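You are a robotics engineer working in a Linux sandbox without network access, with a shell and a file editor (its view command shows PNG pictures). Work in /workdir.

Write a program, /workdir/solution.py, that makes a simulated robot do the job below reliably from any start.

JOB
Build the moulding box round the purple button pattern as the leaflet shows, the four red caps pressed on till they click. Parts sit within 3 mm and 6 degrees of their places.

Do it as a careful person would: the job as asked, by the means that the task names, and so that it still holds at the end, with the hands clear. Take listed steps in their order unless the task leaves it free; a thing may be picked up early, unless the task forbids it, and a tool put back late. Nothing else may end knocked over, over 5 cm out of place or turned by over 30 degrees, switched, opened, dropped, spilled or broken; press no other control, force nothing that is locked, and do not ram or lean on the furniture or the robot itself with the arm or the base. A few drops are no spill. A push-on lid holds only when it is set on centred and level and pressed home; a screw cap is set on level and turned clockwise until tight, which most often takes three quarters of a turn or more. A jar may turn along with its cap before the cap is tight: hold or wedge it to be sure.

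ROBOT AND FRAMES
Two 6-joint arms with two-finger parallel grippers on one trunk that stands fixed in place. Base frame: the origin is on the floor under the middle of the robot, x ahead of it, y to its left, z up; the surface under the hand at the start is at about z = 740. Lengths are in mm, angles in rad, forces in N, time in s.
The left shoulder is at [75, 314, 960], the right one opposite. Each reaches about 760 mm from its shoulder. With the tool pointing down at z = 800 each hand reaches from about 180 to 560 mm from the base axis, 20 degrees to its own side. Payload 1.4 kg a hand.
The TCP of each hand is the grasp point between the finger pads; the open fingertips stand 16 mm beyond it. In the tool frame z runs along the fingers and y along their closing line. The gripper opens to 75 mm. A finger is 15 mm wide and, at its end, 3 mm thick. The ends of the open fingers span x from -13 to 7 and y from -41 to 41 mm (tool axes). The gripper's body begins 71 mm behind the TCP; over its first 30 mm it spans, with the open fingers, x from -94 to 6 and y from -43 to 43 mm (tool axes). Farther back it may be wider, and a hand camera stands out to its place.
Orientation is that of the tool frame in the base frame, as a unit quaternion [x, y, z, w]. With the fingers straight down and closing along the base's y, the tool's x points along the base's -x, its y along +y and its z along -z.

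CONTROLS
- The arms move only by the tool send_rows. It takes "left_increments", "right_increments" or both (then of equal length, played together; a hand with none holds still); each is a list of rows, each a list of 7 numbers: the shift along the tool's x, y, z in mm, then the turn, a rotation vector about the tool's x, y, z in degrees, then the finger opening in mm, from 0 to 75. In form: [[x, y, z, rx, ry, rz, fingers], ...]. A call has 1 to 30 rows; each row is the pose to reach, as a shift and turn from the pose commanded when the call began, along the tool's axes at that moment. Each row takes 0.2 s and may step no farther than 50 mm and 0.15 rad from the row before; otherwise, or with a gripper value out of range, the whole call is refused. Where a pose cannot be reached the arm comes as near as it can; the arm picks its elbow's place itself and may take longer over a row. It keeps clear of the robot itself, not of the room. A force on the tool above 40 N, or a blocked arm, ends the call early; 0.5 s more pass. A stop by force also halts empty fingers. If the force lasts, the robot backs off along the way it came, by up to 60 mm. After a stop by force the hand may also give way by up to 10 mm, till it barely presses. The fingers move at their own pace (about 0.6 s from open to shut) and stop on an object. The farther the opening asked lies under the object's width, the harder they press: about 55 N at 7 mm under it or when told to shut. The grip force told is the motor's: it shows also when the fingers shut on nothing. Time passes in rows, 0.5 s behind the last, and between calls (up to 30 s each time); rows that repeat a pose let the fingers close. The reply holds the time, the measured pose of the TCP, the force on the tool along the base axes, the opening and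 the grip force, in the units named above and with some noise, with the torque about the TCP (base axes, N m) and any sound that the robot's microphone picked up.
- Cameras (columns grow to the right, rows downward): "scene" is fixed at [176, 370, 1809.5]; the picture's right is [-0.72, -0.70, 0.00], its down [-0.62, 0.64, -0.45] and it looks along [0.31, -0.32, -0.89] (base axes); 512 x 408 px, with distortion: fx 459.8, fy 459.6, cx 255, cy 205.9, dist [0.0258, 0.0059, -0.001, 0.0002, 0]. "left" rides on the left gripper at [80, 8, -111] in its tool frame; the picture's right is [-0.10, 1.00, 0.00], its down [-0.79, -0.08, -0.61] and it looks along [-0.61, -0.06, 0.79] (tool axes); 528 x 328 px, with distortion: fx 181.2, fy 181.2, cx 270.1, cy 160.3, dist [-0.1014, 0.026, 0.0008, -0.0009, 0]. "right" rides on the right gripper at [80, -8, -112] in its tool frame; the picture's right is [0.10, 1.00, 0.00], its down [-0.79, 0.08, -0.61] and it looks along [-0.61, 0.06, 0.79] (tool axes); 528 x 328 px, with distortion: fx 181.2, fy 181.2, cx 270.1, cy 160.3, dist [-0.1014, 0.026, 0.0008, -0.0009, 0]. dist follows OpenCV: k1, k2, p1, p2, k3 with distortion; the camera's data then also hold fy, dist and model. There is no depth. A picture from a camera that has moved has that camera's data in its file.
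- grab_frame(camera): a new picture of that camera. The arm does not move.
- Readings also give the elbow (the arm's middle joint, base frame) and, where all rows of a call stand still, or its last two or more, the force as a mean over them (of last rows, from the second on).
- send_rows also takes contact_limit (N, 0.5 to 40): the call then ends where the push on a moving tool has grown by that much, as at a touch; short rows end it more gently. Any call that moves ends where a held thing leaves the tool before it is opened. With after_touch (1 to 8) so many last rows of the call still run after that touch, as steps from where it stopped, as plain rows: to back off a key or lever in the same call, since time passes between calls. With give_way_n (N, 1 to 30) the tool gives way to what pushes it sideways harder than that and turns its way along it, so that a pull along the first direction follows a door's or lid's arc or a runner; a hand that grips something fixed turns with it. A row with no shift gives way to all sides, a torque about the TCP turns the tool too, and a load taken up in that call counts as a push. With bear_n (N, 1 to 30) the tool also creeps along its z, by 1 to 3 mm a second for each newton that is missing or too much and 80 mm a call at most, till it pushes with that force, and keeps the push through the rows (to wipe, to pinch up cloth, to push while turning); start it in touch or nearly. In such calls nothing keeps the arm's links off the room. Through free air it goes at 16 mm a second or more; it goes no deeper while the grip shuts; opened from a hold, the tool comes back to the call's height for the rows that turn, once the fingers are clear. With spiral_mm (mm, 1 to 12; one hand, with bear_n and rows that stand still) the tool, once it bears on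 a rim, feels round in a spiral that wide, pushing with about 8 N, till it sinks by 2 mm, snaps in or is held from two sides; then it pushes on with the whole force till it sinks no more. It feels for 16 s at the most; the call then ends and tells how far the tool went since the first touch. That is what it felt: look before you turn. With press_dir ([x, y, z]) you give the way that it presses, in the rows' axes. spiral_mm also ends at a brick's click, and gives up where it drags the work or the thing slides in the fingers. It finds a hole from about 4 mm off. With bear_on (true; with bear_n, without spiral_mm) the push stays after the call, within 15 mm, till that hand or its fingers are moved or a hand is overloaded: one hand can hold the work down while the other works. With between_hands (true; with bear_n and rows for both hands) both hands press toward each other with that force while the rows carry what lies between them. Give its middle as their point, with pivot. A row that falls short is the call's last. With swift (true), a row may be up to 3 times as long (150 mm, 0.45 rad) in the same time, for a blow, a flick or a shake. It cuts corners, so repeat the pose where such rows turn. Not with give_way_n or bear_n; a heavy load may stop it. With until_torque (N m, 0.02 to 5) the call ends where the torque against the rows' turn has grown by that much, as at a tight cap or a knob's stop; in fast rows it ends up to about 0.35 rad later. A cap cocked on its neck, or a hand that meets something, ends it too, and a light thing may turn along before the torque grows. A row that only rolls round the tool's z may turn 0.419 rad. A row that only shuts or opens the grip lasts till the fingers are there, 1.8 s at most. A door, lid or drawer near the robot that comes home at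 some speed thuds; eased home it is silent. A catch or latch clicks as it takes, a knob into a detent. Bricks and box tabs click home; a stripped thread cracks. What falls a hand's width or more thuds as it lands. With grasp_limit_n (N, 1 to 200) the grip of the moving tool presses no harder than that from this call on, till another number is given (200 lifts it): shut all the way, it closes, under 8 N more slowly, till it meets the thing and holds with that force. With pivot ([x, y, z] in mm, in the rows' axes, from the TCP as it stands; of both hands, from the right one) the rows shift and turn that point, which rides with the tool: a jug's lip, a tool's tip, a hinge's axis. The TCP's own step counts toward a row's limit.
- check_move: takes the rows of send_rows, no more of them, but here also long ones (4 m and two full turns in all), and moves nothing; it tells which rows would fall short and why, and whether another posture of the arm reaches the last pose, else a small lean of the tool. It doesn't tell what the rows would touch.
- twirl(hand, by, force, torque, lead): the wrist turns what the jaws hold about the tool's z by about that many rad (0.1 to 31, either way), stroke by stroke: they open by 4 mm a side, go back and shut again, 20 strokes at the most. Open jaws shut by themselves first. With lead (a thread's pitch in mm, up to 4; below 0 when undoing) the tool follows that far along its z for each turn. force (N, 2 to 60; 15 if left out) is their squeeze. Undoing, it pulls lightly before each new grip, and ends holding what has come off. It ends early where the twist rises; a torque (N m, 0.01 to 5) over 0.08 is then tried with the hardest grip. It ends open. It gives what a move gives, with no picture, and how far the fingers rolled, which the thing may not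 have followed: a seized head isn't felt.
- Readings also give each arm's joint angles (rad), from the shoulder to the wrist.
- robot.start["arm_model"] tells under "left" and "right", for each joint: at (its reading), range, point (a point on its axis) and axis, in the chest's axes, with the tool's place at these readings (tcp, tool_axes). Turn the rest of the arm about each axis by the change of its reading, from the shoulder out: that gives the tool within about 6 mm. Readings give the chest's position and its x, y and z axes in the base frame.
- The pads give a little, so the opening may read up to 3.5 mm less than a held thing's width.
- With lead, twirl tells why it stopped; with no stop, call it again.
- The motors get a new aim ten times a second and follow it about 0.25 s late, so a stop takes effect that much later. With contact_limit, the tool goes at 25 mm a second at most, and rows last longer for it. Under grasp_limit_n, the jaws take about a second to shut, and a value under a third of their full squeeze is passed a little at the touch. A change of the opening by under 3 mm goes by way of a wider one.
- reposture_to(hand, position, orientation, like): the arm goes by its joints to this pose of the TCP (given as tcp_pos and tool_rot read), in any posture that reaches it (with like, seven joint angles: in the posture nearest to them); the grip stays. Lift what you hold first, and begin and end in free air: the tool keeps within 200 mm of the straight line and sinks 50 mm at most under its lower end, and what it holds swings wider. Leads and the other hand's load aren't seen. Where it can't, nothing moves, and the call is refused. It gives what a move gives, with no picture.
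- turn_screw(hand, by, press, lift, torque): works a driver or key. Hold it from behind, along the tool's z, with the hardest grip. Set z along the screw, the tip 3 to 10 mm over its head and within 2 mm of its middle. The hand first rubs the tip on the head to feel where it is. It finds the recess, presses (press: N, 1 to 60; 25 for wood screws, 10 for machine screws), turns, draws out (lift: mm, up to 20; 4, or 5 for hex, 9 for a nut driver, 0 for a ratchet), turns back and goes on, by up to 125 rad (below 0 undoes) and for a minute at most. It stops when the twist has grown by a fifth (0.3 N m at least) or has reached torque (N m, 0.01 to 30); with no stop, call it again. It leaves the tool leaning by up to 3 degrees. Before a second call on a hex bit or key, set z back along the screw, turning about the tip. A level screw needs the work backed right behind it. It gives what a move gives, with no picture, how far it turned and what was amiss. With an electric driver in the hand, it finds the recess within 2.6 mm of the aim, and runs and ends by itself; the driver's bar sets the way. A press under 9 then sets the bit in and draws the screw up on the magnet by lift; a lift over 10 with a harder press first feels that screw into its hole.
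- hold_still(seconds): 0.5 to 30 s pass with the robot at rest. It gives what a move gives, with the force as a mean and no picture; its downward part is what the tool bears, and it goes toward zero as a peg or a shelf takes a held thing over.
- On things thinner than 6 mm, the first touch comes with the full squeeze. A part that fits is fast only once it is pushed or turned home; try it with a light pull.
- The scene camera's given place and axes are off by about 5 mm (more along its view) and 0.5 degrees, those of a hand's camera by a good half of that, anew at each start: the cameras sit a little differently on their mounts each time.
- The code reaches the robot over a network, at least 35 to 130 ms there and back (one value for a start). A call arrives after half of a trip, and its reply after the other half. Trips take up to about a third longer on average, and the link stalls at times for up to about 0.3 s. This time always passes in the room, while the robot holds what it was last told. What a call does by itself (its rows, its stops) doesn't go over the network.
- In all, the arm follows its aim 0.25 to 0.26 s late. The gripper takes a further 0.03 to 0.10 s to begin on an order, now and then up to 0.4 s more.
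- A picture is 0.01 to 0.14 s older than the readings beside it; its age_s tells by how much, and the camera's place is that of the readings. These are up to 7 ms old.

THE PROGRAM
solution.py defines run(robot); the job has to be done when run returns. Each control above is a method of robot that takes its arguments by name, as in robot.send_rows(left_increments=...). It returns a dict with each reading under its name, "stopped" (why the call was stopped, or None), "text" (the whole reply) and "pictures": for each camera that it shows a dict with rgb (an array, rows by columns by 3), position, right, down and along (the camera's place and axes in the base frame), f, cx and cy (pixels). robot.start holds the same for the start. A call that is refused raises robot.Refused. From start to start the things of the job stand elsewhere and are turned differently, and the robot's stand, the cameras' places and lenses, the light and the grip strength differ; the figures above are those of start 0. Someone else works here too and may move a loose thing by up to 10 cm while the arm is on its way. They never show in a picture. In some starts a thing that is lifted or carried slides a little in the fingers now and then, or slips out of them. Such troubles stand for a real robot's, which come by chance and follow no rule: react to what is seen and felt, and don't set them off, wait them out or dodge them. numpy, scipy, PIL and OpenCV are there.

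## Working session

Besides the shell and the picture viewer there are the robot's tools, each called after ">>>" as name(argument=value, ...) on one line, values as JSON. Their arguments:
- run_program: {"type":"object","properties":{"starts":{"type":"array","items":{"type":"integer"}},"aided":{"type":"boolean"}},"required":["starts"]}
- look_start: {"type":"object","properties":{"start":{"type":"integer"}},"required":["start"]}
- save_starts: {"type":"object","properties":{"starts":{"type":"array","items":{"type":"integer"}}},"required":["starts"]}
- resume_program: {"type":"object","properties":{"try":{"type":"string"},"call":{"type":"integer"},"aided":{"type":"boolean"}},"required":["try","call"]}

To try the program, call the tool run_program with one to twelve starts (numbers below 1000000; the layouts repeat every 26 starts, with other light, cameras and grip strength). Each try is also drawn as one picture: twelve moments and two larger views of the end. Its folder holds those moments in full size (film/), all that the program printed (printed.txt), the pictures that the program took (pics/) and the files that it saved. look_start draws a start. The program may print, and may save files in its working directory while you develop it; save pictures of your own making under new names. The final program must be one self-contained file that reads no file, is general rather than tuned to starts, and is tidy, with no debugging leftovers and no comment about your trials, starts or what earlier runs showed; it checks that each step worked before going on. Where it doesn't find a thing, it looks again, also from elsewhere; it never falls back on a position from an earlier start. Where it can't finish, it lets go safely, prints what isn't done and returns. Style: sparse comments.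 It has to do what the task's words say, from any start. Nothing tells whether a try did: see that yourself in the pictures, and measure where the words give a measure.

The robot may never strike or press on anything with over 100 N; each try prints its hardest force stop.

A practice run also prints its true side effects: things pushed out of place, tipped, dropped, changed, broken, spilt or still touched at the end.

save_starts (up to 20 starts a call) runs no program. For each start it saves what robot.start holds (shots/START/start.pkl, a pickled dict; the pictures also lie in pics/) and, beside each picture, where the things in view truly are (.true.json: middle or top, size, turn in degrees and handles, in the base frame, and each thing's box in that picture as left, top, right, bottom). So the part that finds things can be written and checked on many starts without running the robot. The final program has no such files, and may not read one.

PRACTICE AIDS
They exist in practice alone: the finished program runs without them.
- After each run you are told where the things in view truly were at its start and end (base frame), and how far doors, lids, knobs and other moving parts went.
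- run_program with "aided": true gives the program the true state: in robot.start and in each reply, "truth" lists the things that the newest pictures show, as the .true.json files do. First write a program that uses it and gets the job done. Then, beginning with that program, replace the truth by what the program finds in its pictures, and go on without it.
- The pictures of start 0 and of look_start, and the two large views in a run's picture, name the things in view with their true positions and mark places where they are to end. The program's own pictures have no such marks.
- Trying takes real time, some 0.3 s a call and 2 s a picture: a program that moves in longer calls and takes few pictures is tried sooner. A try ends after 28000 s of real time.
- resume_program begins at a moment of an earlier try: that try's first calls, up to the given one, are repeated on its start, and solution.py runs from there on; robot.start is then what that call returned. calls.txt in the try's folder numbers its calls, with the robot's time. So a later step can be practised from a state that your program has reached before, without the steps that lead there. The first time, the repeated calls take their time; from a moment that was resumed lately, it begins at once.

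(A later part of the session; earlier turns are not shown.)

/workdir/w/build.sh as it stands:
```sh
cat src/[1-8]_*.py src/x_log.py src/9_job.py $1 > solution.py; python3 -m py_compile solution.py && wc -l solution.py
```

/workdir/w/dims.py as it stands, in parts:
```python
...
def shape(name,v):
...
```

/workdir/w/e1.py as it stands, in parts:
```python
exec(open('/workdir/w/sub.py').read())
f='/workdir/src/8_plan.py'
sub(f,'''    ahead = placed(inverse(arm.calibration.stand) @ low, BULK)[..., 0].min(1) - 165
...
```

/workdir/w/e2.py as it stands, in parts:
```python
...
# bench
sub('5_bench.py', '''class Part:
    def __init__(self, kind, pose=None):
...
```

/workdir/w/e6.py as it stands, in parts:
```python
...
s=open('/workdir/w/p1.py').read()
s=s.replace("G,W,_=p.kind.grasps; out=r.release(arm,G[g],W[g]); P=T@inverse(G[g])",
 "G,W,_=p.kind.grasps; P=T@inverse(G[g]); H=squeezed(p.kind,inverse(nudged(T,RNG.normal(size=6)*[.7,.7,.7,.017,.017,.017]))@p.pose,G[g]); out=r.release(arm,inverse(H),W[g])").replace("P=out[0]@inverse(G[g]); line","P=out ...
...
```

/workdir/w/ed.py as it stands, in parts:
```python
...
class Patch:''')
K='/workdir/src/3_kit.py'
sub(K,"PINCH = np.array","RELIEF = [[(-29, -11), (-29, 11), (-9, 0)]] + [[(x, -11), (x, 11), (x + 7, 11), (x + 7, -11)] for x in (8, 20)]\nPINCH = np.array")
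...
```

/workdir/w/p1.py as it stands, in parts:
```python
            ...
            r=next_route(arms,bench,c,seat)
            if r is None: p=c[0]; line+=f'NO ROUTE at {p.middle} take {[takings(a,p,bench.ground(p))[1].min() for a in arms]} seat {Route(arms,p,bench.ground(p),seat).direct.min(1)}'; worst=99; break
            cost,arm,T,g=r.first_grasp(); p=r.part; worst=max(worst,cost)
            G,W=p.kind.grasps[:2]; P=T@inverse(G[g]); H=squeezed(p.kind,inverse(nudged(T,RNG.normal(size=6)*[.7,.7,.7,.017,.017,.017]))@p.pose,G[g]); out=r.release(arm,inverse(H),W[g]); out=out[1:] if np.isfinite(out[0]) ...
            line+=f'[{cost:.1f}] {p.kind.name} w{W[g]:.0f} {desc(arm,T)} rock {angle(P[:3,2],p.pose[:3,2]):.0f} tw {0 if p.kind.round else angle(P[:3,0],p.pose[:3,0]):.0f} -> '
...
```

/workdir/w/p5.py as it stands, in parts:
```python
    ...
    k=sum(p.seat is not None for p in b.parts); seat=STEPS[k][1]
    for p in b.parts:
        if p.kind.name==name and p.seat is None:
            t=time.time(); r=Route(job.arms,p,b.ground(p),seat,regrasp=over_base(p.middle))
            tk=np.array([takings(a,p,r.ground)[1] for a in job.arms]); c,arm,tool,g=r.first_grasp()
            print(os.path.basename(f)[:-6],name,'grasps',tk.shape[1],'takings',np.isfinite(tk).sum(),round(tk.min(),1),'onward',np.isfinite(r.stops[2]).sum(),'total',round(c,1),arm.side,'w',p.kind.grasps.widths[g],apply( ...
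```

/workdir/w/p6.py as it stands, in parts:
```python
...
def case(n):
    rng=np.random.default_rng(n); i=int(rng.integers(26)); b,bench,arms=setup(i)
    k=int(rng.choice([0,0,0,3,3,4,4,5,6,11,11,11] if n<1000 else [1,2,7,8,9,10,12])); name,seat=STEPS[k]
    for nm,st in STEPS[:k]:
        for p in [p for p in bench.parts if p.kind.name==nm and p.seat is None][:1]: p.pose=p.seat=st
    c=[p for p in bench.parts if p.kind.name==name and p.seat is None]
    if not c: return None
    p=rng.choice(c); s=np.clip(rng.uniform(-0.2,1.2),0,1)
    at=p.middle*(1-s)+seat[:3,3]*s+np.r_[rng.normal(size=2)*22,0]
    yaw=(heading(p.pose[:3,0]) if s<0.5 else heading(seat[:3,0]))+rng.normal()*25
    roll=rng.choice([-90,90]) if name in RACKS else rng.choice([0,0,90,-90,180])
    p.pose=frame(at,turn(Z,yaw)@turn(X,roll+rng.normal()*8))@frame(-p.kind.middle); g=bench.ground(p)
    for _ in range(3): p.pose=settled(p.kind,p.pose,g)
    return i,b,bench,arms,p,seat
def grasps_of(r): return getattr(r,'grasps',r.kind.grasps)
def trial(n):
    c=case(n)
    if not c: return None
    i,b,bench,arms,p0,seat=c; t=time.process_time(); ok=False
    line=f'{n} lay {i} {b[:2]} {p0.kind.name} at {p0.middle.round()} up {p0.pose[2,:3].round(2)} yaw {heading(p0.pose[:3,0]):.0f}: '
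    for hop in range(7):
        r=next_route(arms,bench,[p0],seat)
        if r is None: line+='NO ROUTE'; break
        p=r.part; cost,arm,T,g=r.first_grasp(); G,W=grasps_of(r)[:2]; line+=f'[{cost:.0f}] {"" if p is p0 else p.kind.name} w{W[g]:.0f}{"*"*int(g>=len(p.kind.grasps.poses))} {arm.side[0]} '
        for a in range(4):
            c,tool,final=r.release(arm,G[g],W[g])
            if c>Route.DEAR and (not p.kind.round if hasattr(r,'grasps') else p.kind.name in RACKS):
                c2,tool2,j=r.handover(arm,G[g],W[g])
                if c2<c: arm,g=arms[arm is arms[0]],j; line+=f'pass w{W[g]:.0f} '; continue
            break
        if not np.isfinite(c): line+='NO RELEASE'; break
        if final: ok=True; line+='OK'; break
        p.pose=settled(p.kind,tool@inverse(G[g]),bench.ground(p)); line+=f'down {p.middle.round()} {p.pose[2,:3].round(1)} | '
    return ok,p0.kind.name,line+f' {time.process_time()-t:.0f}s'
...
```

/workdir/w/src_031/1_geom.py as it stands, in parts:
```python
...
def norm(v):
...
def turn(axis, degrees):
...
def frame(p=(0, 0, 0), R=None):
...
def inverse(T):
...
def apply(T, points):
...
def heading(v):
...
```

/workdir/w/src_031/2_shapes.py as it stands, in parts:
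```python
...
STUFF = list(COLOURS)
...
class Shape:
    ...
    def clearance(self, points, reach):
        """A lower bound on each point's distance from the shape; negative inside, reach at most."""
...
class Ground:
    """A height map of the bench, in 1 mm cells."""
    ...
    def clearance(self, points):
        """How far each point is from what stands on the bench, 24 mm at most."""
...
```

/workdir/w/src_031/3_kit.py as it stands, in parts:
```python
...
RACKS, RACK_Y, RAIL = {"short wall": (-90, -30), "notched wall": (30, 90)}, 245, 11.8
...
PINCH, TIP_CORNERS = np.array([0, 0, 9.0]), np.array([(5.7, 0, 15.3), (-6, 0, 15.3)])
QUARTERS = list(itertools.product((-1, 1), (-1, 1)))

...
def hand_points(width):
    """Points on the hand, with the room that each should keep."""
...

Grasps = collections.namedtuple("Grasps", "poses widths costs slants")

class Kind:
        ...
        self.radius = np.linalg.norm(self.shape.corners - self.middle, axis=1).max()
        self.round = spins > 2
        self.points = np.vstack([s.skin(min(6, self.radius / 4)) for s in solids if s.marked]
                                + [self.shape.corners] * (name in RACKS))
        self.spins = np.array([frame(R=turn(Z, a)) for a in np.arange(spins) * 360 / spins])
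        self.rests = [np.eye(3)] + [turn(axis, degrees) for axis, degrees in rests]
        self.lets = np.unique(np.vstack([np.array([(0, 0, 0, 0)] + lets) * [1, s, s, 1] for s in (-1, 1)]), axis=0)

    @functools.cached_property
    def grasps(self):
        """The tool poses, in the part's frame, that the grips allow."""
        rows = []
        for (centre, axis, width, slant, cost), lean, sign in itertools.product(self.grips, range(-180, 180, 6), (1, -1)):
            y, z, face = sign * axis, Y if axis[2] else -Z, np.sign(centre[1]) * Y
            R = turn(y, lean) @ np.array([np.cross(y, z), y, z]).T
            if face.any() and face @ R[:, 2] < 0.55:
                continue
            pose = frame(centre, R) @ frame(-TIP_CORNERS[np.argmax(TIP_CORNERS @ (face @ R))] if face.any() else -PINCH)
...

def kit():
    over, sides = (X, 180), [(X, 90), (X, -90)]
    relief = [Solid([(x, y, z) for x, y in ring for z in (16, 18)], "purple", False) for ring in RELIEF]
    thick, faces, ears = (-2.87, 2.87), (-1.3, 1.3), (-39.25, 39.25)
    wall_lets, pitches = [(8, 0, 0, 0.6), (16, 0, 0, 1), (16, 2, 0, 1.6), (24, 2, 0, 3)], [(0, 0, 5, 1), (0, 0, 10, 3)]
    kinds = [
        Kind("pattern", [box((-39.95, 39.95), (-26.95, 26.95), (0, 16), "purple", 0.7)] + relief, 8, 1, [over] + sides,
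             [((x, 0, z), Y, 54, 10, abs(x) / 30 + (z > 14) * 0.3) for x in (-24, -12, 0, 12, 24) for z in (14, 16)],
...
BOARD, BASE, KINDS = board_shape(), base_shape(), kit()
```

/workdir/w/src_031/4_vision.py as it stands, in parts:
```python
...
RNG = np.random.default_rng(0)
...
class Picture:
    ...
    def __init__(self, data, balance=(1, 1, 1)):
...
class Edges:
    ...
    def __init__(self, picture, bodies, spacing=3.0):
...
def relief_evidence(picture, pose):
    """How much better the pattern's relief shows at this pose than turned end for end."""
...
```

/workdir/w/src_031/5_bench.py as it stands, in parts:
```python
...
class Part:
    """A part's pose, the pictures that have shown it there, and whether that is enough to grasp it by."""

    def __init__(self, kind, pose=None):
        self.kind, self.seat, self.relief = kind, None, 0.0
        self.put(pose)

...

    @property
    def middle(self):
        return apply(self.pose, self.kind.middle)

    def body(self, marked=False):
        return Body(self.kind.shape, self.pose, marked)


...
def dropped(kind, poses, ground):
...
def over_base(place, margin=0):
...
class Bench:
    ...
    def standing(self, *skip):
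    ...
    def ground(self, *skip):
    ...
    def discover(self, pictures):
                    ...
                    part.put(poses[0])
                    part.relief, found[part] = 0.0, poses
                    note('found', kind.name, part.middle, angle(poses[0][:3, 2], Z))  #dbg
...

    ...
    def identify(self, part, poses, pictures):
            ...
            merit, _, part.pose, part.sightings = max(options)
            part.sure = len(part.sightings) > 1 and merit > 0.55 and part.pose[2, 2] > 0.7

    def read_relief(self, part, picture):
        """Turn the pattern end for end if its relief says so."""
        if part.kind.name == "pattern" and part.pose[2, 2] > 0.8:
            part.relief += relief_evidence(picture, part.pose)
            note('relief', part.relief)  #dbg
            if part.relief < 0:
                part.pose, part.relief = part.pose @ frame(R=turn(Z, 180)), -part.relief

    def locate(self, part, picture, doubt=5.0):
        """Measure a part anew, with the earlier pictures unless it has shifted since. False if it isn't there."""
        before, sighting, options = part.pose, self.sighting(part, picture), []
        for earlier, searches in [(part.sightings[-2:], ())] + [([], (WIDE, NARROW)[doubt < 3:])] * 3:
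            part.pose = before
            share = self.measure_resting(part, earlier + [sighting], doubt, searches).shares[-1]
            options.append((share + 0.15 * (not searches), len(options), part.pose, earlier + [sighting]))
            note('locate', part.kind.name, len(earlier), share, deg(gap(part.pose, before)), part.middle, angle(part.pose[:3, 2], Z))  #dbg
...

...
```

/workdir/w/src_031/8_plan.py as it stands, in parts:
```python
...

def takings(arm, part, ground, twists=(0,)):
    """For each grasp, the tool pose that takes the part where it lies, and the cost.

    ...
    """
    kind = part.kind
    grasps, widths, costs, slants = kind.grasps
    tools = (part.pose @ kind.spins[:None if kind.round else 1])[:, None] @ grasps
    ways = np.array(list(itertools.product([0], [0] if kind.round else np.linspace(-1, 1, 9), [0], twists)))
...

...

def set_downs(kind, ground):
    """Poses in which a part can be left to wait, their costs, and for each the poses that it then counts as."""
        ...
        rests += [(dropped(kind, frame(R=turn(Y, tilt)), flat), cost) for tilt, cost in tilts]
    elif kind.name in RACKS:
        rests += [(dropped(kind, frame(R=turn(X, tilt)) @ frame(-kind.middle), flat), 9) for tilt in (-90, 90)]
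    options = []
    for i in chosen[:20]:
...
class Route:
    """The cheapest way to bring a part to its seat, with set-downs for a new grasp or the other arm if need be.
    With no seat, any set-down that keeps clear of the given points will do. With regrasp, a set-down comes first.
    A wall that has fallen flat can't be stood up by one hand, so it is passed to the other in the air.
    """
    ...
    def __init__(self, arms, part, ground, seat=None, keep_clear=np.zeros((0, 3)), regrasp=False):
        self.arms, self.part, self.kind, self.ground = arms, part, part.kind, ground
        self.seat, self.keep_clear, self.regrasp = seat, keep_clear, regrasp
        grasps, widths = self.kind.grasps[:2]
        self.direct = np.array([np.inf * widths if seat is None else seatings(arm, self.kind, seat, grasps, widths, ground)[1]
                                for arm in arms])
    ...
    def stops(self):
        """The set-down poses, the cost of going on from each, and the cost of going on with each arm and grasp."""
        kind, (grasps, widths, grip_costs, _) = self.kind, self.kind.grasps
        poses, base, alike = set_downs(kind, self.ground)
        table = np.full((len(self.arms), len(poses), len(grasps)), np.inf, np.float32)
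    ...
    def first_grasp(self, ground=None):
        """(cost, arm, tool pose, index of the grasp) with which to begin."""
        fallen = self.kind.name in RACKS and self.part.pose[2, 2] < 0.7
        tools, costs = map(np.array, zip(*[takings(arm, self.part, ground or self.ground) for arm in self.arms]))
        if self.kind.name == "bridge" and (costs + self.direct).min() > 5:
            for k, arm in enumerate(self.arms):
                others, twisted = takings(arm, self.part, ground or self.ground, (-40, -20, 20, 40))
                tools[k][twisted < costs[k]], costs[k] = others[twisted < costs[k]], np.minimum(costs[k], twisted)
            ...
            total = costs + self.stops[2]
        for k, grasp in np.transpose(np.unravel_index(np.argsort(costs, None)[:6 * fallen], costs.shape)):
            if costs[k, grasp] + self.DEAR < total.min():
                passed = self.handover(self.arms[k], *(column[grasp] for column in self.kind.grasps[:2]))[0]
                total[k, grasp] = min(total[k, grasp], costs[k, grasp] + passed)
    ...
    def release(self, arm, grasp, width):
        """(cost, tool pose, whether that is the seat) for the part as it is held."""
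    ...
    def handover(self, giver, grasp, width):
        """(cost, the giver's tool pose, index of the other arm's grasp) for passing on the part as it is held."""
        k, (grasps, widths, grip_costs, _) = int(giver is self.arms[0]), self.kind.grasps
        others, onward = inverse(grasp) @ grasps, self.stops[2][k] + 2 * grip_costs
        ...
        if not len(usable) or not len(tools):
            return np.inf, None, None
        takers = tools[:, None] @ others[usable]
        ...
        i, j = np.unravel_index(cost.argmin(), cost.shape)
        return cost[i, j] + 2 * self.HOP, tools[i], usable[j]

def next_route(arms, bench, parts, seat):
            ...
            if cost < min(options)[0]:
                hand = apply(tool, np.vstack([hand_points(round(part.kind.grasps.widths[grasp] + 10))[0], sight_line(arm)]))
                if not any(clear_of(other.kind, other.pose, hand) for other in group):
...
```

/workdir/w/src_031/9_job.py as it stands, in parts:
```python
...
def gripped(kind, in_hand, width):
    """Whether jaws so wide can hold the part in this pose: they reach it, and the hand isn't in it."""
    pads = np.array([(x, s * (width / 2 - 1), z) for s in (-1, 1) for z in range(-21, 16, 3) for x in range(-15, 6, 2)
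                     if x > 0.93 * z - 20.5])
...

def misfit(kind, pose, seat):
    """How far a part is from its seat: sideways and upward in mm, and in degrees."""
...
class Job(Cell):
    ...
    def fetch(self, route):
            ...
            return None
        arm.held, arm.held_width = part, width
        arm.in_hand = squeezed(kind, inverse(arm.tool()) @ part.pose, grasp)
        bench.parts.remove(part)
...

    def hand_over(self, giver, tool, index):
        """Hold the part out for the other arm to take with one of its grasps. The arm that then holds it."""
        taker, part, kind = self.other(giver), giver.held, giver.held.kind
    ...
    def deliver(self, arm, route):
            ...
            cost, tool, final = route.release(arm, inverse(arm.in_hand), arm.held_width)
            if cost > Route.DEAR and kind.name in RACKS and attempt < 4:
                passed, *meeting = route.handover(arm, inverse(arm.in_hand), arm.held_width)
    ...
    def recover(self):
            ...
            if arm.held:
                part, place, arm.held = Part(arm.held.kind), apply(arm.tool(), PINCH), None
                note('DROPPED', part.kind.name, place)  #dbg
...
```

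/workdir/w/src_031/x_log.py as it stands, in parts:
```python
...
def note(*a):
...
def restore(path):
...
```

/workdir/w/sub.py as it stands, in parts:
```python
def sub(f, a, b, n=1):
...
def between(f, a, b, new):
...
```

```bash
cd /workdir; python3 - <<'E'
exec(open('w/sub.py').read())
between('3_kit.py','''    @functools.cached_property
    def grasps(self):''','''def kit():''','''    def admits(self, grasp, width):
        """Whether the opened hand keeps clear of the part."""
        points, room = hand_points(round(width + 6))
        return all((self.shape.clearance(apply(grasp, points[some]), 8) > room[some]).all()
                   for some in (slice(0, None, 9), slice(None)))

    def padded(self, grasp, width, slack=0.0):
        """How many points of the pad that has fewer lie on the part."""
        pads = np.vstack([PAD + s * (width / 2 - 1) * Y for s in (-1, 1)])
        return (self.shape.clearance(apply(grasp, pads), 9) < slack).reshape(2, -1).sum(1).min()

    @functools.cached_property
    def grasps(self):
        """The tool poses, in the part's frame, that the grips allow."""
        rows = []
        for centre, axis, width, slant, cost in self.grips:
            face = np.sign(centre[1]) * Y
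            for R in leanings(axis, 6):
                pose = frame(centre, R) @ frame(-TIP_CORNERS[np.argmax(TIP_CORNERS @ (face @ R))] if face.any() else -PINCH)
                if (not face.any() or face @ R[:, 2] > 0.55) and self.admits(pose, width):
                    rows.append((pose, width, cost, slant))
        return Grasps(*map(np.array, zip(*rows)))

    @functools.cached_property
    def spare_grasps(self):
        """Tool poses all over the part, for when it has fallen awkwardly."""
        rows = []
        for solid, axis in itertools.product(self.shape.solids, [Y] if self.round else [X, Y, Z]):
            size = np.ptp(solid.corners, axis=0)
            if size @ axis > 60 or not solid.marked or STUFF[solid.stuff] != self.colour:
                continue
            steps = [np.linspace(-s / 2, s / 2, 1 + (s > 0) * (3 + int(s / 20))) for s in size * (1 - axis)]
            for tip, R in itertools.product(solid.centre + list(itertools.product(*steps)), leanings(axis, 15)):
                pose = frame(tip, R) @ frame(-TIP_CORNERS.mean(0))
                hold, lever = self.padded(pose, size @ axis), norm(apply(pose, PINCH) - self.middle)
                if hold > 3 and not (self.round and abs(apply(pose, PINCH)[0]) > 4.5) and self.admits(pose, size @ axis):
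                    rows.append((pose, size @ axis, 3 + 30 / hold + lever / 20, np.clip(hold / 3, 2, 10)))
        return Grasps(*map(np.array, zip(*rows)))


''')
sub('3_kit.py','''Grasps = collections''','''def leanings(axis, step):
    """Orientations of the tool all round a closing line."""
    z = Y if axis[2] else -Z
    return [turn(y, lean) @ np.array([np.cross(y, z), y, z]).T for lean in range(-180, 180, step) for y in (axis, -axis)]


Grasps = collections''')
sub('3_kit.py','''QUARTERS = list''','''PAD = np.array([(x, 0, z) for z in range(-21, 16, 3) for x in range(-15, 6, 2) if x > 0.93 * z - 20.5])
QUARTERS = list''')
between('9_job.py','''    pads = np.array([(x, s * (width''','''def misfit''','''    hand = apply(inverse(in_hand), hand_points(round(width + 6))[0])
    return kind.padded(inverse(in_hand), width, 1) > 0 and kind.shape.clearance(hand, 9).min() > -1


''')
sub('8_plan.py','def takings(arm, part, ground, twists=(0,)):','def takings(arm, part, choice, ground, twists=(0,)):')
sub('8_plan.py','''    kind = part.kind
    grasps, widths, costs, slants = kind.grasps
''','''    kind, (grasps, widths, costs, slants) = part.kind, choice
''')
sub('8_plan.py','''        grasps, widths = self.kind.grasps[:2]
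        self.direct''','''        self.grasps, self.fallen = self.kind.grasps, part.pose[2, 2] < 0.7 and not self.kind.round
        if self.fallen or over_base(part.middle):
            spare = self.kind.spare_grasps
            costs = np.min([takings(arm, part, spare, ground)[1] for arm in arms], axis=0)
            some = np.argsort(costs + 4 * RNG.random(len(costs)))[:min(np.isfinite(costs).sum(), 150)]
            self.grasps = Grasps(*(np.concatenate([usual, more[some]]) for usual, more in zip(self.grasps, spare)))
        grasps, widths = self.grasps[:2]
        self.direct''')
sub('8_plan.py','self.kind, self.kind.grasps\n        poses, base, alike = set_downs(kind, self.ground)','self.kind, self.grasps\n        poses, base, alike = set_downs(kind, self.ground, self.fallen)')
sub('8_plan.py','''        fallen = self.kind.name in RACKS and self.part.pose[2, 2] < 0.7
        tools, costs = map(np.array, zip(*[takings(arm, self.part, ground or self.ground) for arm in self.arms]))''','''        ground = ground or self.ground
        tools, costs = map(np.array, zip(*[takings(arm, self.part, self.grasps, ground) for arm in self.arms]))''')
sub('8_plan.py','takings(arm, self.part, ground or self.ground, (-40','takings(arm, self.part, self.grasps, ground, (-40')
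sub('8_plan.py','[:6 * fallen]','[:6 * self.fallen]')
sub('8_plan.py','for column in self.kind.grasps[:2]','for column in self.grasps[:2]')
sub('8_plan.py','int(giver is self.arms[0]), self.kind.grasps','int(giver is self.arms[0]), self.grasps')
sub('8_plan.py','part.kind.grasps.widths[grasp]','route.grasps.widths[grasp]')
sub('8_plan.py','def set_downs(kind, ground):','def set_downs(kind, ground, fallen):')
sub('8_plan.py','''    elif kind.name in RACKS:
        rests += [(dropped(kind, frame(R=turn(X, tilt)) @ frame(-kind.middle), flat), 9) for tilt in (-90, 90)]
''','''    elif fallen or kind.name in RACKS:
        axes = [X] if kind.name in RACKS else [X, Y]
        rests += [(dropped(kind, frame(R=turn(axis, tilt)) @ frame(-kind.middle), flat), 9)
                  for axis in axes for tilt in (-90, 90)]
''')
E
grep -n "kind.grasps" src/9_job.py; export OMP_NUM_THREADS=1 OPENBLAS_NUM_THREADS=1; python3 - <<'E'
exec(open('/workdir/w/dev.py').read())
for k in KINDS.values():
    t=time.process_time(); g=k.grasps; t1=time.process_time(); s=k.spare_grasps; print(k.name,len(g.poses),round(t1-t,1),[(round(w,1),int((s.widths==w).sum())) for w in np.unique(s.widths)],round(time.process_time()-t1,1))
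E
sed -i 's/^    ns=eval/    [(k.grasps,k.spare_grasps) for k in KINDS.values()]; ns=eval/; s/.J.,3/"J",2/' w/p6.py;  time python3 w/p6.py "[8,9,11,13,17,21,24,25,28,29,31,36,39,42,44,46,48,51,53,54]" v
```

```text
83:        (grasp, width, _, slant), expected = (column[index] for column in kind.grasps), part.pose
136:        grasp, width = kind.grasps.poses[index], kind.grasps.widths[index]
pattern 1200 0.2 [(np.float64(16.0), 837), (np.float64(53.9), 1100)] 0.8
cone 720 0.1 [(np.float64(15.8), 268)] 0.1
notched wall 1576 0.6 [(np.float64(5.7), 4446), (np.float64(40.7), 104), (np.float64(46.6), 12), (np.float64(47.5), 1584)] 3.1
short wall 1800 0.3 [(np.float64(5.7), 1792), (np.float64(47.5), 1188)] 0.7
cap 480 0.1 [(np.float64(27.8), 208)] 0.1
bridge 994 0.2 [(np.float64(9.1), 12), (np.float64(16.4), 628), (np.float64(20.4), 1116), (np.float64(30.0), 2528)] 2.2
pin 234 0.0 [(np.float64(11.6), 330), (np.float64(25.5), 228)] 0.4
8 lay 18 [615. -70.] notched wall at [ 28. 134.  21.] up [ 0.23  0.96 -0.18] yaw -100: NO ROUTE 1s
9 lay 10 [515. 130.] bridge at [  55. -259.    9.] up [ 0.  0. -1.] yaw -135: [25]  w30* r down [-110. -265.   66.] [1. 0. 0.] | [3]  w30 r OK 4s
11 lay 3 [515. -70.] pattern at [-67.  -1.  47.] up [0. 1. 0.] yaw -10: [28]  w16* l pass w54 down [-110. -220.    8.] [0. 0. 1.] | [2]  w54 r OK 4s
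13 lay 23 [565. -20.] bridge at [21.  1. 59.] up [ 0.17 -0.88  0.44] yaw 33: [33]  w16* r pass w30 down [-110. -265.   12.] [0. 0. 1.] | [2]  w30 r OK 3s
17 lay 19 [565.  80.] bridge at [ 108. -350.   15.] up [-0.  1.  0.] yaw -160: [25]  w16* r pass w30 OK 3s
21 lay 7 [515.  30.] bridge at [-10. -93.  35.] up [ 0. -1. -0.] yaw -1: [30]  w20* l pass w30 down [-110. -205.   12.] [0. 0. 1.] | [1]  w30 l OK 5s
24 lay 9 [565. -20.] notched wall at [63. 89. 54.] up [-0.85 -0.53 -0.01] yaw 80: [28]  w6* r down [-110. -235.   23.] [0. 0. 1.] | [5]  w46 r OK 2s
25 lay 13 [515. -70.] pattern at [-162.   77.   27.] up [0. 1. 0.] yaw -73: [25]  w16* r pass w54 OK 4s
28 lay 17 [565.  80.] bridge at [ -5. -12.  74.] up [-0.02  0.22 -0.98] yaw 7: [20]  w30 r down [-110. -235.   66.] [-1.  0.  0.] | [3]  w30 r OK 4s
29 lay 24 [565. -20.] pattern at [-77.  20.  46.] up [-0.5  -0.   -0.87] yaw -93: [32]  w54 l pass w54 down [-125. -190.    8.] [-0.  0.  1.] | [8]  w54 r OK 4s
31 lay 14 [515. -70.] bridge at [ 103. -338.   15.] up [-0. -1.  0.] yaw -73: [24]  w16* r down [-110. -220.   66.] [-1. -0.  0.] | [3]  w30 r OK 3s
36 lay 9 [565. -20.] pattern at [-105. -181.   27.] up [-0.  1. -0.] yaw -178: [32]  w16* r pass w54 down [-125. -175.    8.] [-0.  0.  1.] | [5]  w54 r OK 6s
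39 lay 25 [565. -20.] notched wall at [15. 90. 24.] up [-0.16 -0.98 -0.1 ] yaw 60: [42]  w48* l pass w6 down [ -35. -250.   23.] [0. 0. 1.] | [2]  w6 r OK 5s
42 lay 2 [515.  30.] bridge at [  51. -166.   34.] up [ 0.29  0.96 -0.01] yaw -140: [24]  w16* r pass w30 OK 2s
44 lay 17 [565.  80.] pattern at [-121.  180.    8.] up [ 0.  0. -1.] yaw -62: [32]  w54* l pass w54 OK 11s
46 lay 13 [515. -70.] bridge at [ 100. -306.    9.] up [-0.  0. -1.] yaw -149: [24]  w30* r down [-110. -280.   66.] [1. 0. 0.] | [2]  w30 r OK 4s
48 lay 3 [515. -70.] notched wall at [ 72. 121.  36.] up [-0.54  0.84  0.  ] yaw 63: [29]  w48* r pass w46 OK 2s
51 lay 9 [565. -20.] bridge at [  73. -232.   45.] up [-0.57  0.   -0.82] yaw -93: [23]  w30 r down [-110. -280.   66.] [-1.  0.  0.] | [2]  w30 r OK 3s
53 lay 19 [565.  80.] pattern at [ -8. -37.  49.] up [ 0.43 -0.15  0.89] yaw -112: NO ROUTE 1s
54 lay 8 [565. 130.] pattern at [-45.  65.  94.] up [-0.09 -0.99 -0.07] yaw -103: [28]  w16* l pass w54 down [ -35. -160.    8.] [-0.  0.  1.] | [4]  w54 l OK 3s
pattern 6 / 7; cone 0 / 0; notched wall 3 / 4; short wall 0 / 0; cap 0 / 0; bridge 9 / 9; pin 0 / 0; 
real	0m46.882s
user	1m20.455s
sys	0m0.901s
```

```bash
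cd /workdir; grep -n "def relief_evidence" -A32 src/4_vision.py; for f in runs/029_*/trace.txt runs/023_*/trace.txt; do grep relief $f | awk '{printf "%s ", $4}'; echo; done
```

```text
312:def relief_evidence(picture, pose):
313-    """How much better the pattern's relief shows at this pose than turned end for end."""
314-    ends = np.array([(a, b) for ring in RELIEF for a, b in zip(ring, ring[1:] + ring[:1]) if math.dist(a, b) > 10], float)
315-    lines = ends[:, :1] + (ends[:, 1:] - ends[:, :1]) * np.linspace(0.15, 0.85, 9)[:, None]
316-    offsets, normals = np.linspace(-2.5, 2.5, 9), unit(ends[:, 1] - ends[:, 0])[:, ::-1] * [1, -1]
317-    flat = lines[:, :, None] + normals[:, None, None] * offsets[:, None]
318-    contrasts, shown, eye = [], True, picture.pose[:3, 3]
319-    for sign in (1, -1):
320-        points = apply(pose, np.concatenate([sign * flat, 17 + 0 * flat[..., :1]], -1))
321-        middles = points[:, :, 4].reshape(-1, 3)
322-        clear = np.isinf(cast(eye, unit(middles - eye), picture.robot)[0]) & picture.inside(picture.pixels(middles))
323-        shown &= clear.reshape(len(ends), -1).mean(1) > 0.7
324-        light = np.median(sample(picture.features, picture.pixels(points))[..., 0], axis=1)
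325-        contrasts.append(np.sqrt(np.ptp(light - np.outer(light @ offsets, offsets) / (2 * offsets @ offsets), axis=1)))
326-    return (contrasts[0] - contrasts[1])[shown].sum()
327-
328-
329-class Patch:
330-    """The piece of a picture round a place, as evidence for or against a part's silhouette there."""
331-
332-    CELLS = 72
333-
334-    def __init__(self, picture, kind, place, others):
335-        self.picture, self.kind = picture, kind
336-        eye, middle = picture.pose[:3, 3], picture.pixels(place)
337-        half = min(np.linalg.norm(picture.slopes(place), 2) * (1.3 * kind.radius + 14), 260)
338-        self.corner, self.step = middle - half, 2 * half / self.CELLS
339-        uv = self.corner + self.step * np.stack(np.meshgrid(*[np.arange(self.CELLS)] * 2), -1)
340-        rays = picture.rays(uv.reshape(-1, 2))
341-        depth, body, stuff, _ = cast(eye, rays, others + picture.robot)
342-        height = eye[2] + rays[:, 2] * np.minimum(depth, 1e4)
343-        hidden = (depth < norm(place - eye)) & (height > max(place[2] - kind.middle[2] + 2, 2))
344-        stuff = np.where(body < 0, -1, stuff).reshape(uv.shape[:2])
1.06 1.90 3.11 4.24 5.21 
0.68 1.48 -0.99 1.57 2.47 3.09 4.20 
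-0.25 1.42 2.50 3.55 
-0.44 0.88 1.34 2.00 
-0.49 1.21 2.46 3.41 
-0.73 1.90 2.73 3.72 4.55 
1.24 2.28 3.31 4.40 5.33 5.68 6.31 6.80 7.28 7.94 
-1.02 2.07 2.91 4.21 
-0.71 -0.59 1.37 1.84 2.66 
1.23 1.97 3.21 
1.01 2.18 3.05 
-0.62 1.12 1.76 2.29 2.74 3.48 3.76 4.27 4.89 5.28 
0.79 1.66 2.43 
-0.58 1.65 2.49 4.08 
1.62 2.98 4.51 
-1.19 2.52 3.63 4.80 6.07 
-0.47 1.08 1.74 2.45 
-0.69 1.63 2.31 3.36 
1.26 2.25 3.39 3.84 4.34 4.86 5.57 
```

```bash
cd /workdir; python3 - <<'E'
exec(open('w/sub.py').read())
sub('9_job.py','for column in kind.grasps), part.pose','for column in route.grasps), part.pose')
sub('9_job.py','''    def hand_over(self, giver, tool, index):
        """Hold the part out for the other arm to take with one of its grasps. The arm that then holds it."""''','''    def hand_over(self, giver, tool, grasp, width):
        """Hold the part out for the other arm to take with this grasp. The arm that then holds it."""''')
sub('9_job.py','''        grasp, width = kind.grasps.poses[index], kind.grasps.widths[index]
''','')
sub('9_job.py','cost > Route.DEAR and kind.name in RACKS and attempt','cost > Route.DEAR and not kind.round and attempt')
sub('8_plan.py','''(cost, the giver's tool pose, index of the other arm's grasp)''','''(cost, the giver's tool pose, the other arm's grasp, its width)''')
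sub('8_plan.py','return np.inf, None, None','return np.inf, None, None, None')
sub('8_plan.py','tools[i], usable[j]','tools[i], grasps[usable[j]], widths[usable[j]]')
sub('8_plan.py','''        self.seat, self.keep_clear, self.regrasp = seat, keep_clear, regrasp
        self.grasps, self.fallen = self.kind.grasps, part.pose[2, 2] < 0.7 and not self.kind.round
''','''        self.grasps, self.fallen = self.kind.grasps, part.pose[2, 2] < 0.7 and not self.kind.round
        self.seat, self.keep_clear = seat, keep_clear
        self.regrasp = regrasp or self.kind.name == "pattern" and part.pose[2, 2] < 0.8
''')
sub('8_plan.py',"    A wall that has fallen flat can't be stood up by one hand, so it is passed to the other in the air.","    A fallen part that one hand can't stand up is passed to the other in the air.")
sub('4_vision.py','''"""How much better the pattern's relief shows at this pose than turned end for end."""''','''"""How much better each edge of the pattern's relief shows at this pose than turned end for end."""''')
sub('4_vision.py','return (contrasts[0] - contrasts[1])[shown].sum()','return (contrasts[0] - contrasts[1])[shown]')
between('5_bench.py','    def read_relief','    def locate','''    def read_relief(self, part, picture):
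        """Turn the pattern end for end if its relief says so. One that has fallen and shows none lies face down."""
        if part.kind.name != "pattern" or abs(part.pose[2, 2]) < 0.8:
            return
        over = frame(2 * part.kind.middle, turn(X, 180))
        pose = part.pose if part.pose[2, 2] > 0 else part.pose @ over
        part.relief = np.r_[part.relief, relief_evidence(picture, pose)]
        note('relief', part.relief.sum(), len(part.relief), part.relief[-7:])  #dbg
        if part.fell and len(part.relief) > 9 and abs(part.relief.mean()) < 0.035:
            pose = pose @ over
        elif part.relief.sum() < 0:
            pose, part.relief = pose @ frame(R=turn(Z, 180)), -part.relief
        part.pose = pose

''')
sub('5_bench.py','''    def __init__(self, kind, pose=None):
        self.kind, self.seat, self.relief = kind, None, 0.0''','''    def __init__(self, kind, pose=None, fell=False):
        self.kind, self.fell, self.seat, self.relief = kind, fell, None, ()''')
sub('5_bench.py','part.relief, found[part] = 0.0, poses','part.relief, found[part] = (), poses')
sub('9_job.py','Part(arm.held.kind), apply','Part(arm.held.kind, fell=True), apply')
sub('9_job.py','''        arm.held, arm.held_width = part, width
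''','''        arm.held, arm.held_width, part.relief = part, width, () if route.fallen else part.relief
''')
sub('/workdir/w/p6.py','''            c,tool,final=r.release(arm,G[g],W[g])''','''            if a==0: gr,w=G[g],W[g]
            c,tool,final=r.release(arm,gr,w)''')
sub('/workdir/w/p6.py','''c2,tool2,j=r.handover(arm,G[g],W[g])
                if c2<c: arm,g=arms[arm is arms[0]],j; line+=f'pass w{W[g]:.0f} \'''','''c2,tool2,g2,w2=r.handover(arm,gr,w)
                if c2<c: arm,gr,w=arms[arm is arms[0]],g2,w2; line+=f'pass w{w:.0f} \'''')
sub('/workdir/w/p6.py','tool@inverse(G[g])','tool@inverse(gr)')
E
sed -i 's/takings(a,p,r.ground)/takings(a,p,r.grasps,r.ground)/; s/p.kind.grasps/r.grasps/g' w/p5.py; sed -i 's/takings(a,p,bench/takings(a,p,p.kind.grasps,bench/; s/G,W=p.kind.grasps/G,W=r.grasps/' w/p1.py
export OMP_NUM_THREADS=1 OPENBLAS_NUM_THREADS=1; python3 w/p5.py;  time python3 w/p6.py "range(60,200)"
```

```text
030_start0 cap grasps 480 takings 0 inf onward 448 total inf left w 28.0 [0. 0. 3.] lean 90 1.6 s
030_start0 cap grasps 480 takings 0 inf onward 448 total inf left w 28.0 [0. 0. 3.] lean 1 1.7 s
030_start11 cap grasps 480 takings 42 1.2 onward 486 total inf left w 28 [0. 0. 3.] lean 0 1.7 s
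030_start12 cone grasps 720 takings 0 inf onward 592 total inf left w 16.0 [0. 0. 8.] lean 90 2.3 s
030_start20 bridge grasps 1144 takings 236 4.3 onward 1268 total 27.5 right w 20.4 [61.45 12.06 10.2 ] lean 45 4.1 s
030_start3 bridge grasps 1144 takings 499 0.7 onward 1055 total 19.2 right w 30.0 [ 0.  0. 14.] lean 49 1.7 s
030_start4 notched wall grasps 1576 takings 0 inf onward 1308 total inf left w 6.0 [-24.   0.  29.] lean 97 3.9 s
030_start4 notched wall grasps 1576 takings 0 inf onward 1308 total inf left w 6.0 [-24.   0.  29.] lean 88 0.5 s
030_start8 short wall grasps 1800 takings 0 inf onward 652 total inf left w 6.0 [-30.   0.  36.] lean 96 1.8 s
69 lay 1 [615.  80.] notched wall at [72. 91. 34.] up [-0.51  0.86 -0.  ] yaw 49: NO ROUTE 1s
87 lay 16 [565.  80.] notched wall at [-27.  59.  45.] up [-0.18 -0.75  0.64] yaw 76: NO ROUTE 2s
90 lay 17 [565.  80.] notched wall at [ 53. 109.  19.] up [-0.25  0.97  0.  ] yaw 88: NO ROUTE 1s
126 lay 7 [515.  30.] pattern at [-14.  51.  49.] up [-0.3  -0.61  0.73] yaw -80: NO ROUTE 1s
128 lay 18 [615. -70.] short wall at [ -5. 151.   3.] up [ 0. -1. -0.] yaw -97: NO ROUTE 0s
130 lay 18 [615. -70.] notched wall at [ 74. 250.  11.] up [ 0.    0.95 -0.31] yaw -88: NO ROUTE 1s
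143 lay 24 [565. -20.] notched wall at [82. 85. 21.] up [-0.06  0.8  -0.59] yaw 95: NO ROUTE 1s
187 lay 14 [515. -70.] notched wall at [ 58. 104.  45.] up [-0.56 -0.74  0.38] yaw 103: NO ROUTE 1s
pattern 29 / 30; cone 0 / 0; notched wall 36 / 42; short wall 22 / 23; cap 0 / 0; bridge 45 / 45; pin 0 / 0; 
real	4m32.013s
user	8m39.176s
sys	0m3.180s
```

```bash
cd /workdir; python3 - <<'E'
exec(open('w/sub.py').read())
between('8_plan.py','''        self.grasps, self.fallen = self.kind.grasps,''','''            spare = self''','''        self.seat, self.keep_clear, self.grasps = seat, keep_clear, self.kind.grasps
        self.regrasp = regrasp or self.kind.name == "pattern" and not part.upright
        self.astray = part.fell or over_base(part.middle) or not (part.upright or self.kind.round)
        if self.astray:
''')
sub('8_plan.py','self.ground, self.fallen)','self.ground, self.part.upright)')
sub('8_plan.py','def set_downs(kind, ground, fallen):','def set_downs(kind, ground, stands):')
sub('8_plan.py','elif fallen or kind.name in RACKS:','elif kind.name in RACKS or not stands:')
sub('8_plan.py','''        for k, grasp in np.transpose(np.unravel_index(np.argsort(costs, None)[:6 * self.fallen], costs.shape)):''','''        cheap = np.argsort(costs, None)[:30:4] if self.astray and not self.kind.round else np.zeros(0, int)
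        for k, grasp in zip(*np.unravel_index(cheap, costs.shape)):''')
sub('9_job.py','() if route.fallen else part.relief','part.relief if part.upright else ()')
sub('5_bench.py','''    def body(self, marked''','''    @property
    def upright(self):
        return self.pose[2, 2] > 0.8

    def body(self, marked''')
sub('5_bench.py','merit > 0.55 and part.pose[2, 2] > 0.7','merit > 0.55 and part.upright')
sub('/workdir/w/p5.py',"    for p in b.parts:\n","    for p in b.parts:\n        p.fell=True\n")
sub('/workdir/w/p6.py',"    return i,b,bench","    p.fell=True\n    return i,b,bench")
sub('/workdir/w/p6.py',"if r is None: line+='NO ROUTE'; break","""if r is None:
            line+='NO ROUTE'; r=Route(arms,p0,bench.ground(p0),seat); empty=Ground([])
            line+=str([[int(np.isfinite(takings(a,p0,s,g)[1]).sum()) for a in arms] for g in (r.ground,empty) for s in (p0.kind.grasps,p0.kind.spare_grasps)]); break""")
E
export OMP_NUM_THREADS=1 OPENBLAS_NUM_THREADS=1; python3 w/p5.py;  time python3 w/p6.py "[8,53,69,87,90,126,128,130,143,187]" v
```

```text
030_start0 cap grasps 480 takings 0 inf onward 448 total inf left w 28.0 [0. 0. 3.] lean 90 1.8 s
030_start0 cap grasps 480 takings 0 inf onward 448 total inf left w 28.0 [0. 0. 3.] lean 1 2.1 s
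030_start11 cap grasps 512 takings 88 1.2 onward 486 total inf left w 28.0 [0. 0. 3.] lean 0 2.3 s
030_start12 cone grasps 720 takings 0 inf onward 592 total inf left w 16.0 [0. 0. 8.] lean 90 3.0 s
030_start20 bridge grasps 1144 takings 244 4.3 onward 1268 total 27.6 right w 20.4 [62.48 10.78 10.2 ] lean 59 5.7 s
030_start3 bridge grasps 1144 takings 501 0.7 onward 1056 total 19.2 right w 30.0 [ 0.  0. 14.] lean 49 2.2 s
030_start4 notched wall grasps 1576 takings 0 inf onward 1308 total inf left w 6.0 [-24.   0.  29.] lean 97 4.5 s
030_start4 notched wall grasps 1576 takings 0 inf onward 1308 total inf left w 6.0 [-24.   0.  29.] lean 88 0.7 s
030_start8 short wall grasps 1800 takings 0 inf onward 652 total inf left w 6.0 [-30.   0.  36.] lean 96 2.1 s
8 lay 18 [615. -70.] notched wall at [ 28. 134.  21.] up [ 0.23  0.96 -0.18] yaw -100: NO ROUTE[[0, 0], [0, 0], [13, 3], [2, 16]] 2s
53 lay 19 [565.  80.] pattern at [ -8. -37.  49.] up [ 0.43 -0.15  0.89] yaw -112: [28]  w54 r pass w54 down [-125. -205.    8.] [0. 0. 1.] | [4]  w54 l OK 3s
69 lay 1 [615.  80.] notched wall at [72. 91. 34.] up [-0.51  0.86 -0.  ] yaw 49: NO ROUTE[[0, 0], [0, 0], [0, 0], [27, 0]] 2s
87 lay 16 [565.  80.] notched wall at [-27.  59.  45.] up [-0.18 -0.75  0.64] yaw 76: NO ROUTE[[0, 0], [0, 0], [63, 6], [0, 0]] 3s
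90 lay 17 [565.  80.] notched wall at [ 53. 109.  19.] up [-0.25  0.97  0.  ] yaw 88: NO ROUTE[[0, 0], [0, 0], [35, 0], [0, 0]] 1s
126 lay 7 [515.  30.] pattern at [-14.  51.  49.] up [-0.3  -0.61  0.73] yaw -80: NO ROUTE[[0, 0], [0, 0], [0, 0], [0, 0]] 2s
128 lay 18 [615. -70.] short wall at [ -5. 151.   3.] up [ 0. -1. -0.] yaw -97: NO ROUTE[[0, 0], [0, 0], [0, 0], [0, 0]] 1s
130 lay 18 [615. -70.] notched wall at [ 74. 250.  11.] up [ 0.    0.95 -0.31] yaw -88: NO ROUTE[[0, 0], [0, 0], [0, 0], [23, 0]] 2s
143 lay 24 [565. -20.] notched wall at [82. 85. 21.] up [-0.06  0.8  -0.59] yaw 95: NO ROUTE[[0, 0], [0, 0], [0, 0], [0, 0]] 2s
187 lay 14 [515. -70.] notched wall at [ 58. 104.  45.] up [-0.56 -0.74  0.38] yaw 103: NO ROUTE[[0, 0], [0, 0], [0, 0], [0, 16]] 2s
pattern 1 / 2; cone 0 / 0; notched wall 0 / 7; short wall 0 / 1; cap 0 / 0; bridge 0 / 0; pin 0 / 0; 
real	0m20.844s
user	0m29.505s
sys	0m0.563s
```

```bash
cd /workdir; cat > w/p7.py <<'E'
exec(open('/workdir/w/dev.py').read())
_rc=reach_cost
for f in sorted(glob.glob('/workdir/w/cases/*%s*.pkl'%sys.argv[1])):
    job=restore(f); name=job.case; b=job.bench
    for a in job.arms: a.barred=[]
    print(f,[(p.kind.name,p.middle) for p in b.standing() if 'wall' in p.kind.name], job.arms[0].calibration.stand[:3,3])
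    for p in b.parts:
        p.fell=True
        if p.kind.name==name and p.seat is None:
            print(name,p.middle,p.pose[2,:3],heading(p.pose[:3,0]),heading(p.pose[:3,2]))
            g=b.ground(p)
            for slope,len_ in ((0.45,0),(0.8,0),(0.8,0.05)):
                reach_cost=lambda arm,tools,rise,leniency=0,fussy=0.3,s=0: _rc(arm,tools,rise,len_,fussy,slope)
                print(slope,len_,[[int(np.isfinite(takings(a,p,s,gg)[1]).sum()) for a in job.arms] for gg in (g,Ground([])) for s in (p.kind.grasps,p.kind.spare_grasps)])
E
python3 w/p7.py 'start[48]_'
```

```text
/workdir/w/cases/030_start4_0.pkl [('short wall', array([-89.79, 244.92,  23.97])), ('short wall', array([-29.61, 244.96,  23.9 ])), ('notched wall', array([107.68,  18.74,   6.93])), ('notched wall', array([ 53.26, 285.41,  11.27]))] [-539.53   15.28 -751.64]
notched wall [107.68  18.74   6.93] [ 0.06  1.   -0.04] 90.01546895843362 0.13252877720594522
0.45 0 [[0, 0], [0, 0], [1, 1], [0, 0]]
0.8 0 [[0, 0], [0, 0], [1, 1], [0, 0]]
0.8 0.05 [[0, 0], [0, 0], [1, 1], [0, 0]]
notched wall [ 53.26 285.41  11.27] [ 0.    0.94 -0.34] 91.43752018694039 1.5105118411866942
0.45 0 [[0, 0], [0, 0], [10, 0], [0, 0]]
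0.8 0 [[0, 0], [0, 0], [205, 0], [0, 0]]
0.8 0.05 [[0, 0], [0, 0], [205, 0], [0, 0]]
/workdir/w/cases/030_start8_0.pkl [('notched wall', array([52.45, -0.14, 42.59])), ('notched wall', array([-51.92,   0.07,  43.11])), ('short wall', array([-54.91, 233.7 ,   8.5 ])), ('short wall', array([ -0.01, -68.  ,  42.62]))] [-574.1  -127.45 -750.18]
short wall [-54.91 233.7    8.5 ] [0.01 0.91 0.41] 91.2151567500106 1.030295195794182
0.45 0 [[0, 0], [0, 0], [108, 0], [249, 0]]
0.8 0 [[0, 0], [0, 0], [108, 0], [249, 0]]
0.8 0.05 [[0, 0], [0, 0], [109, 0], [252, 0]]
```

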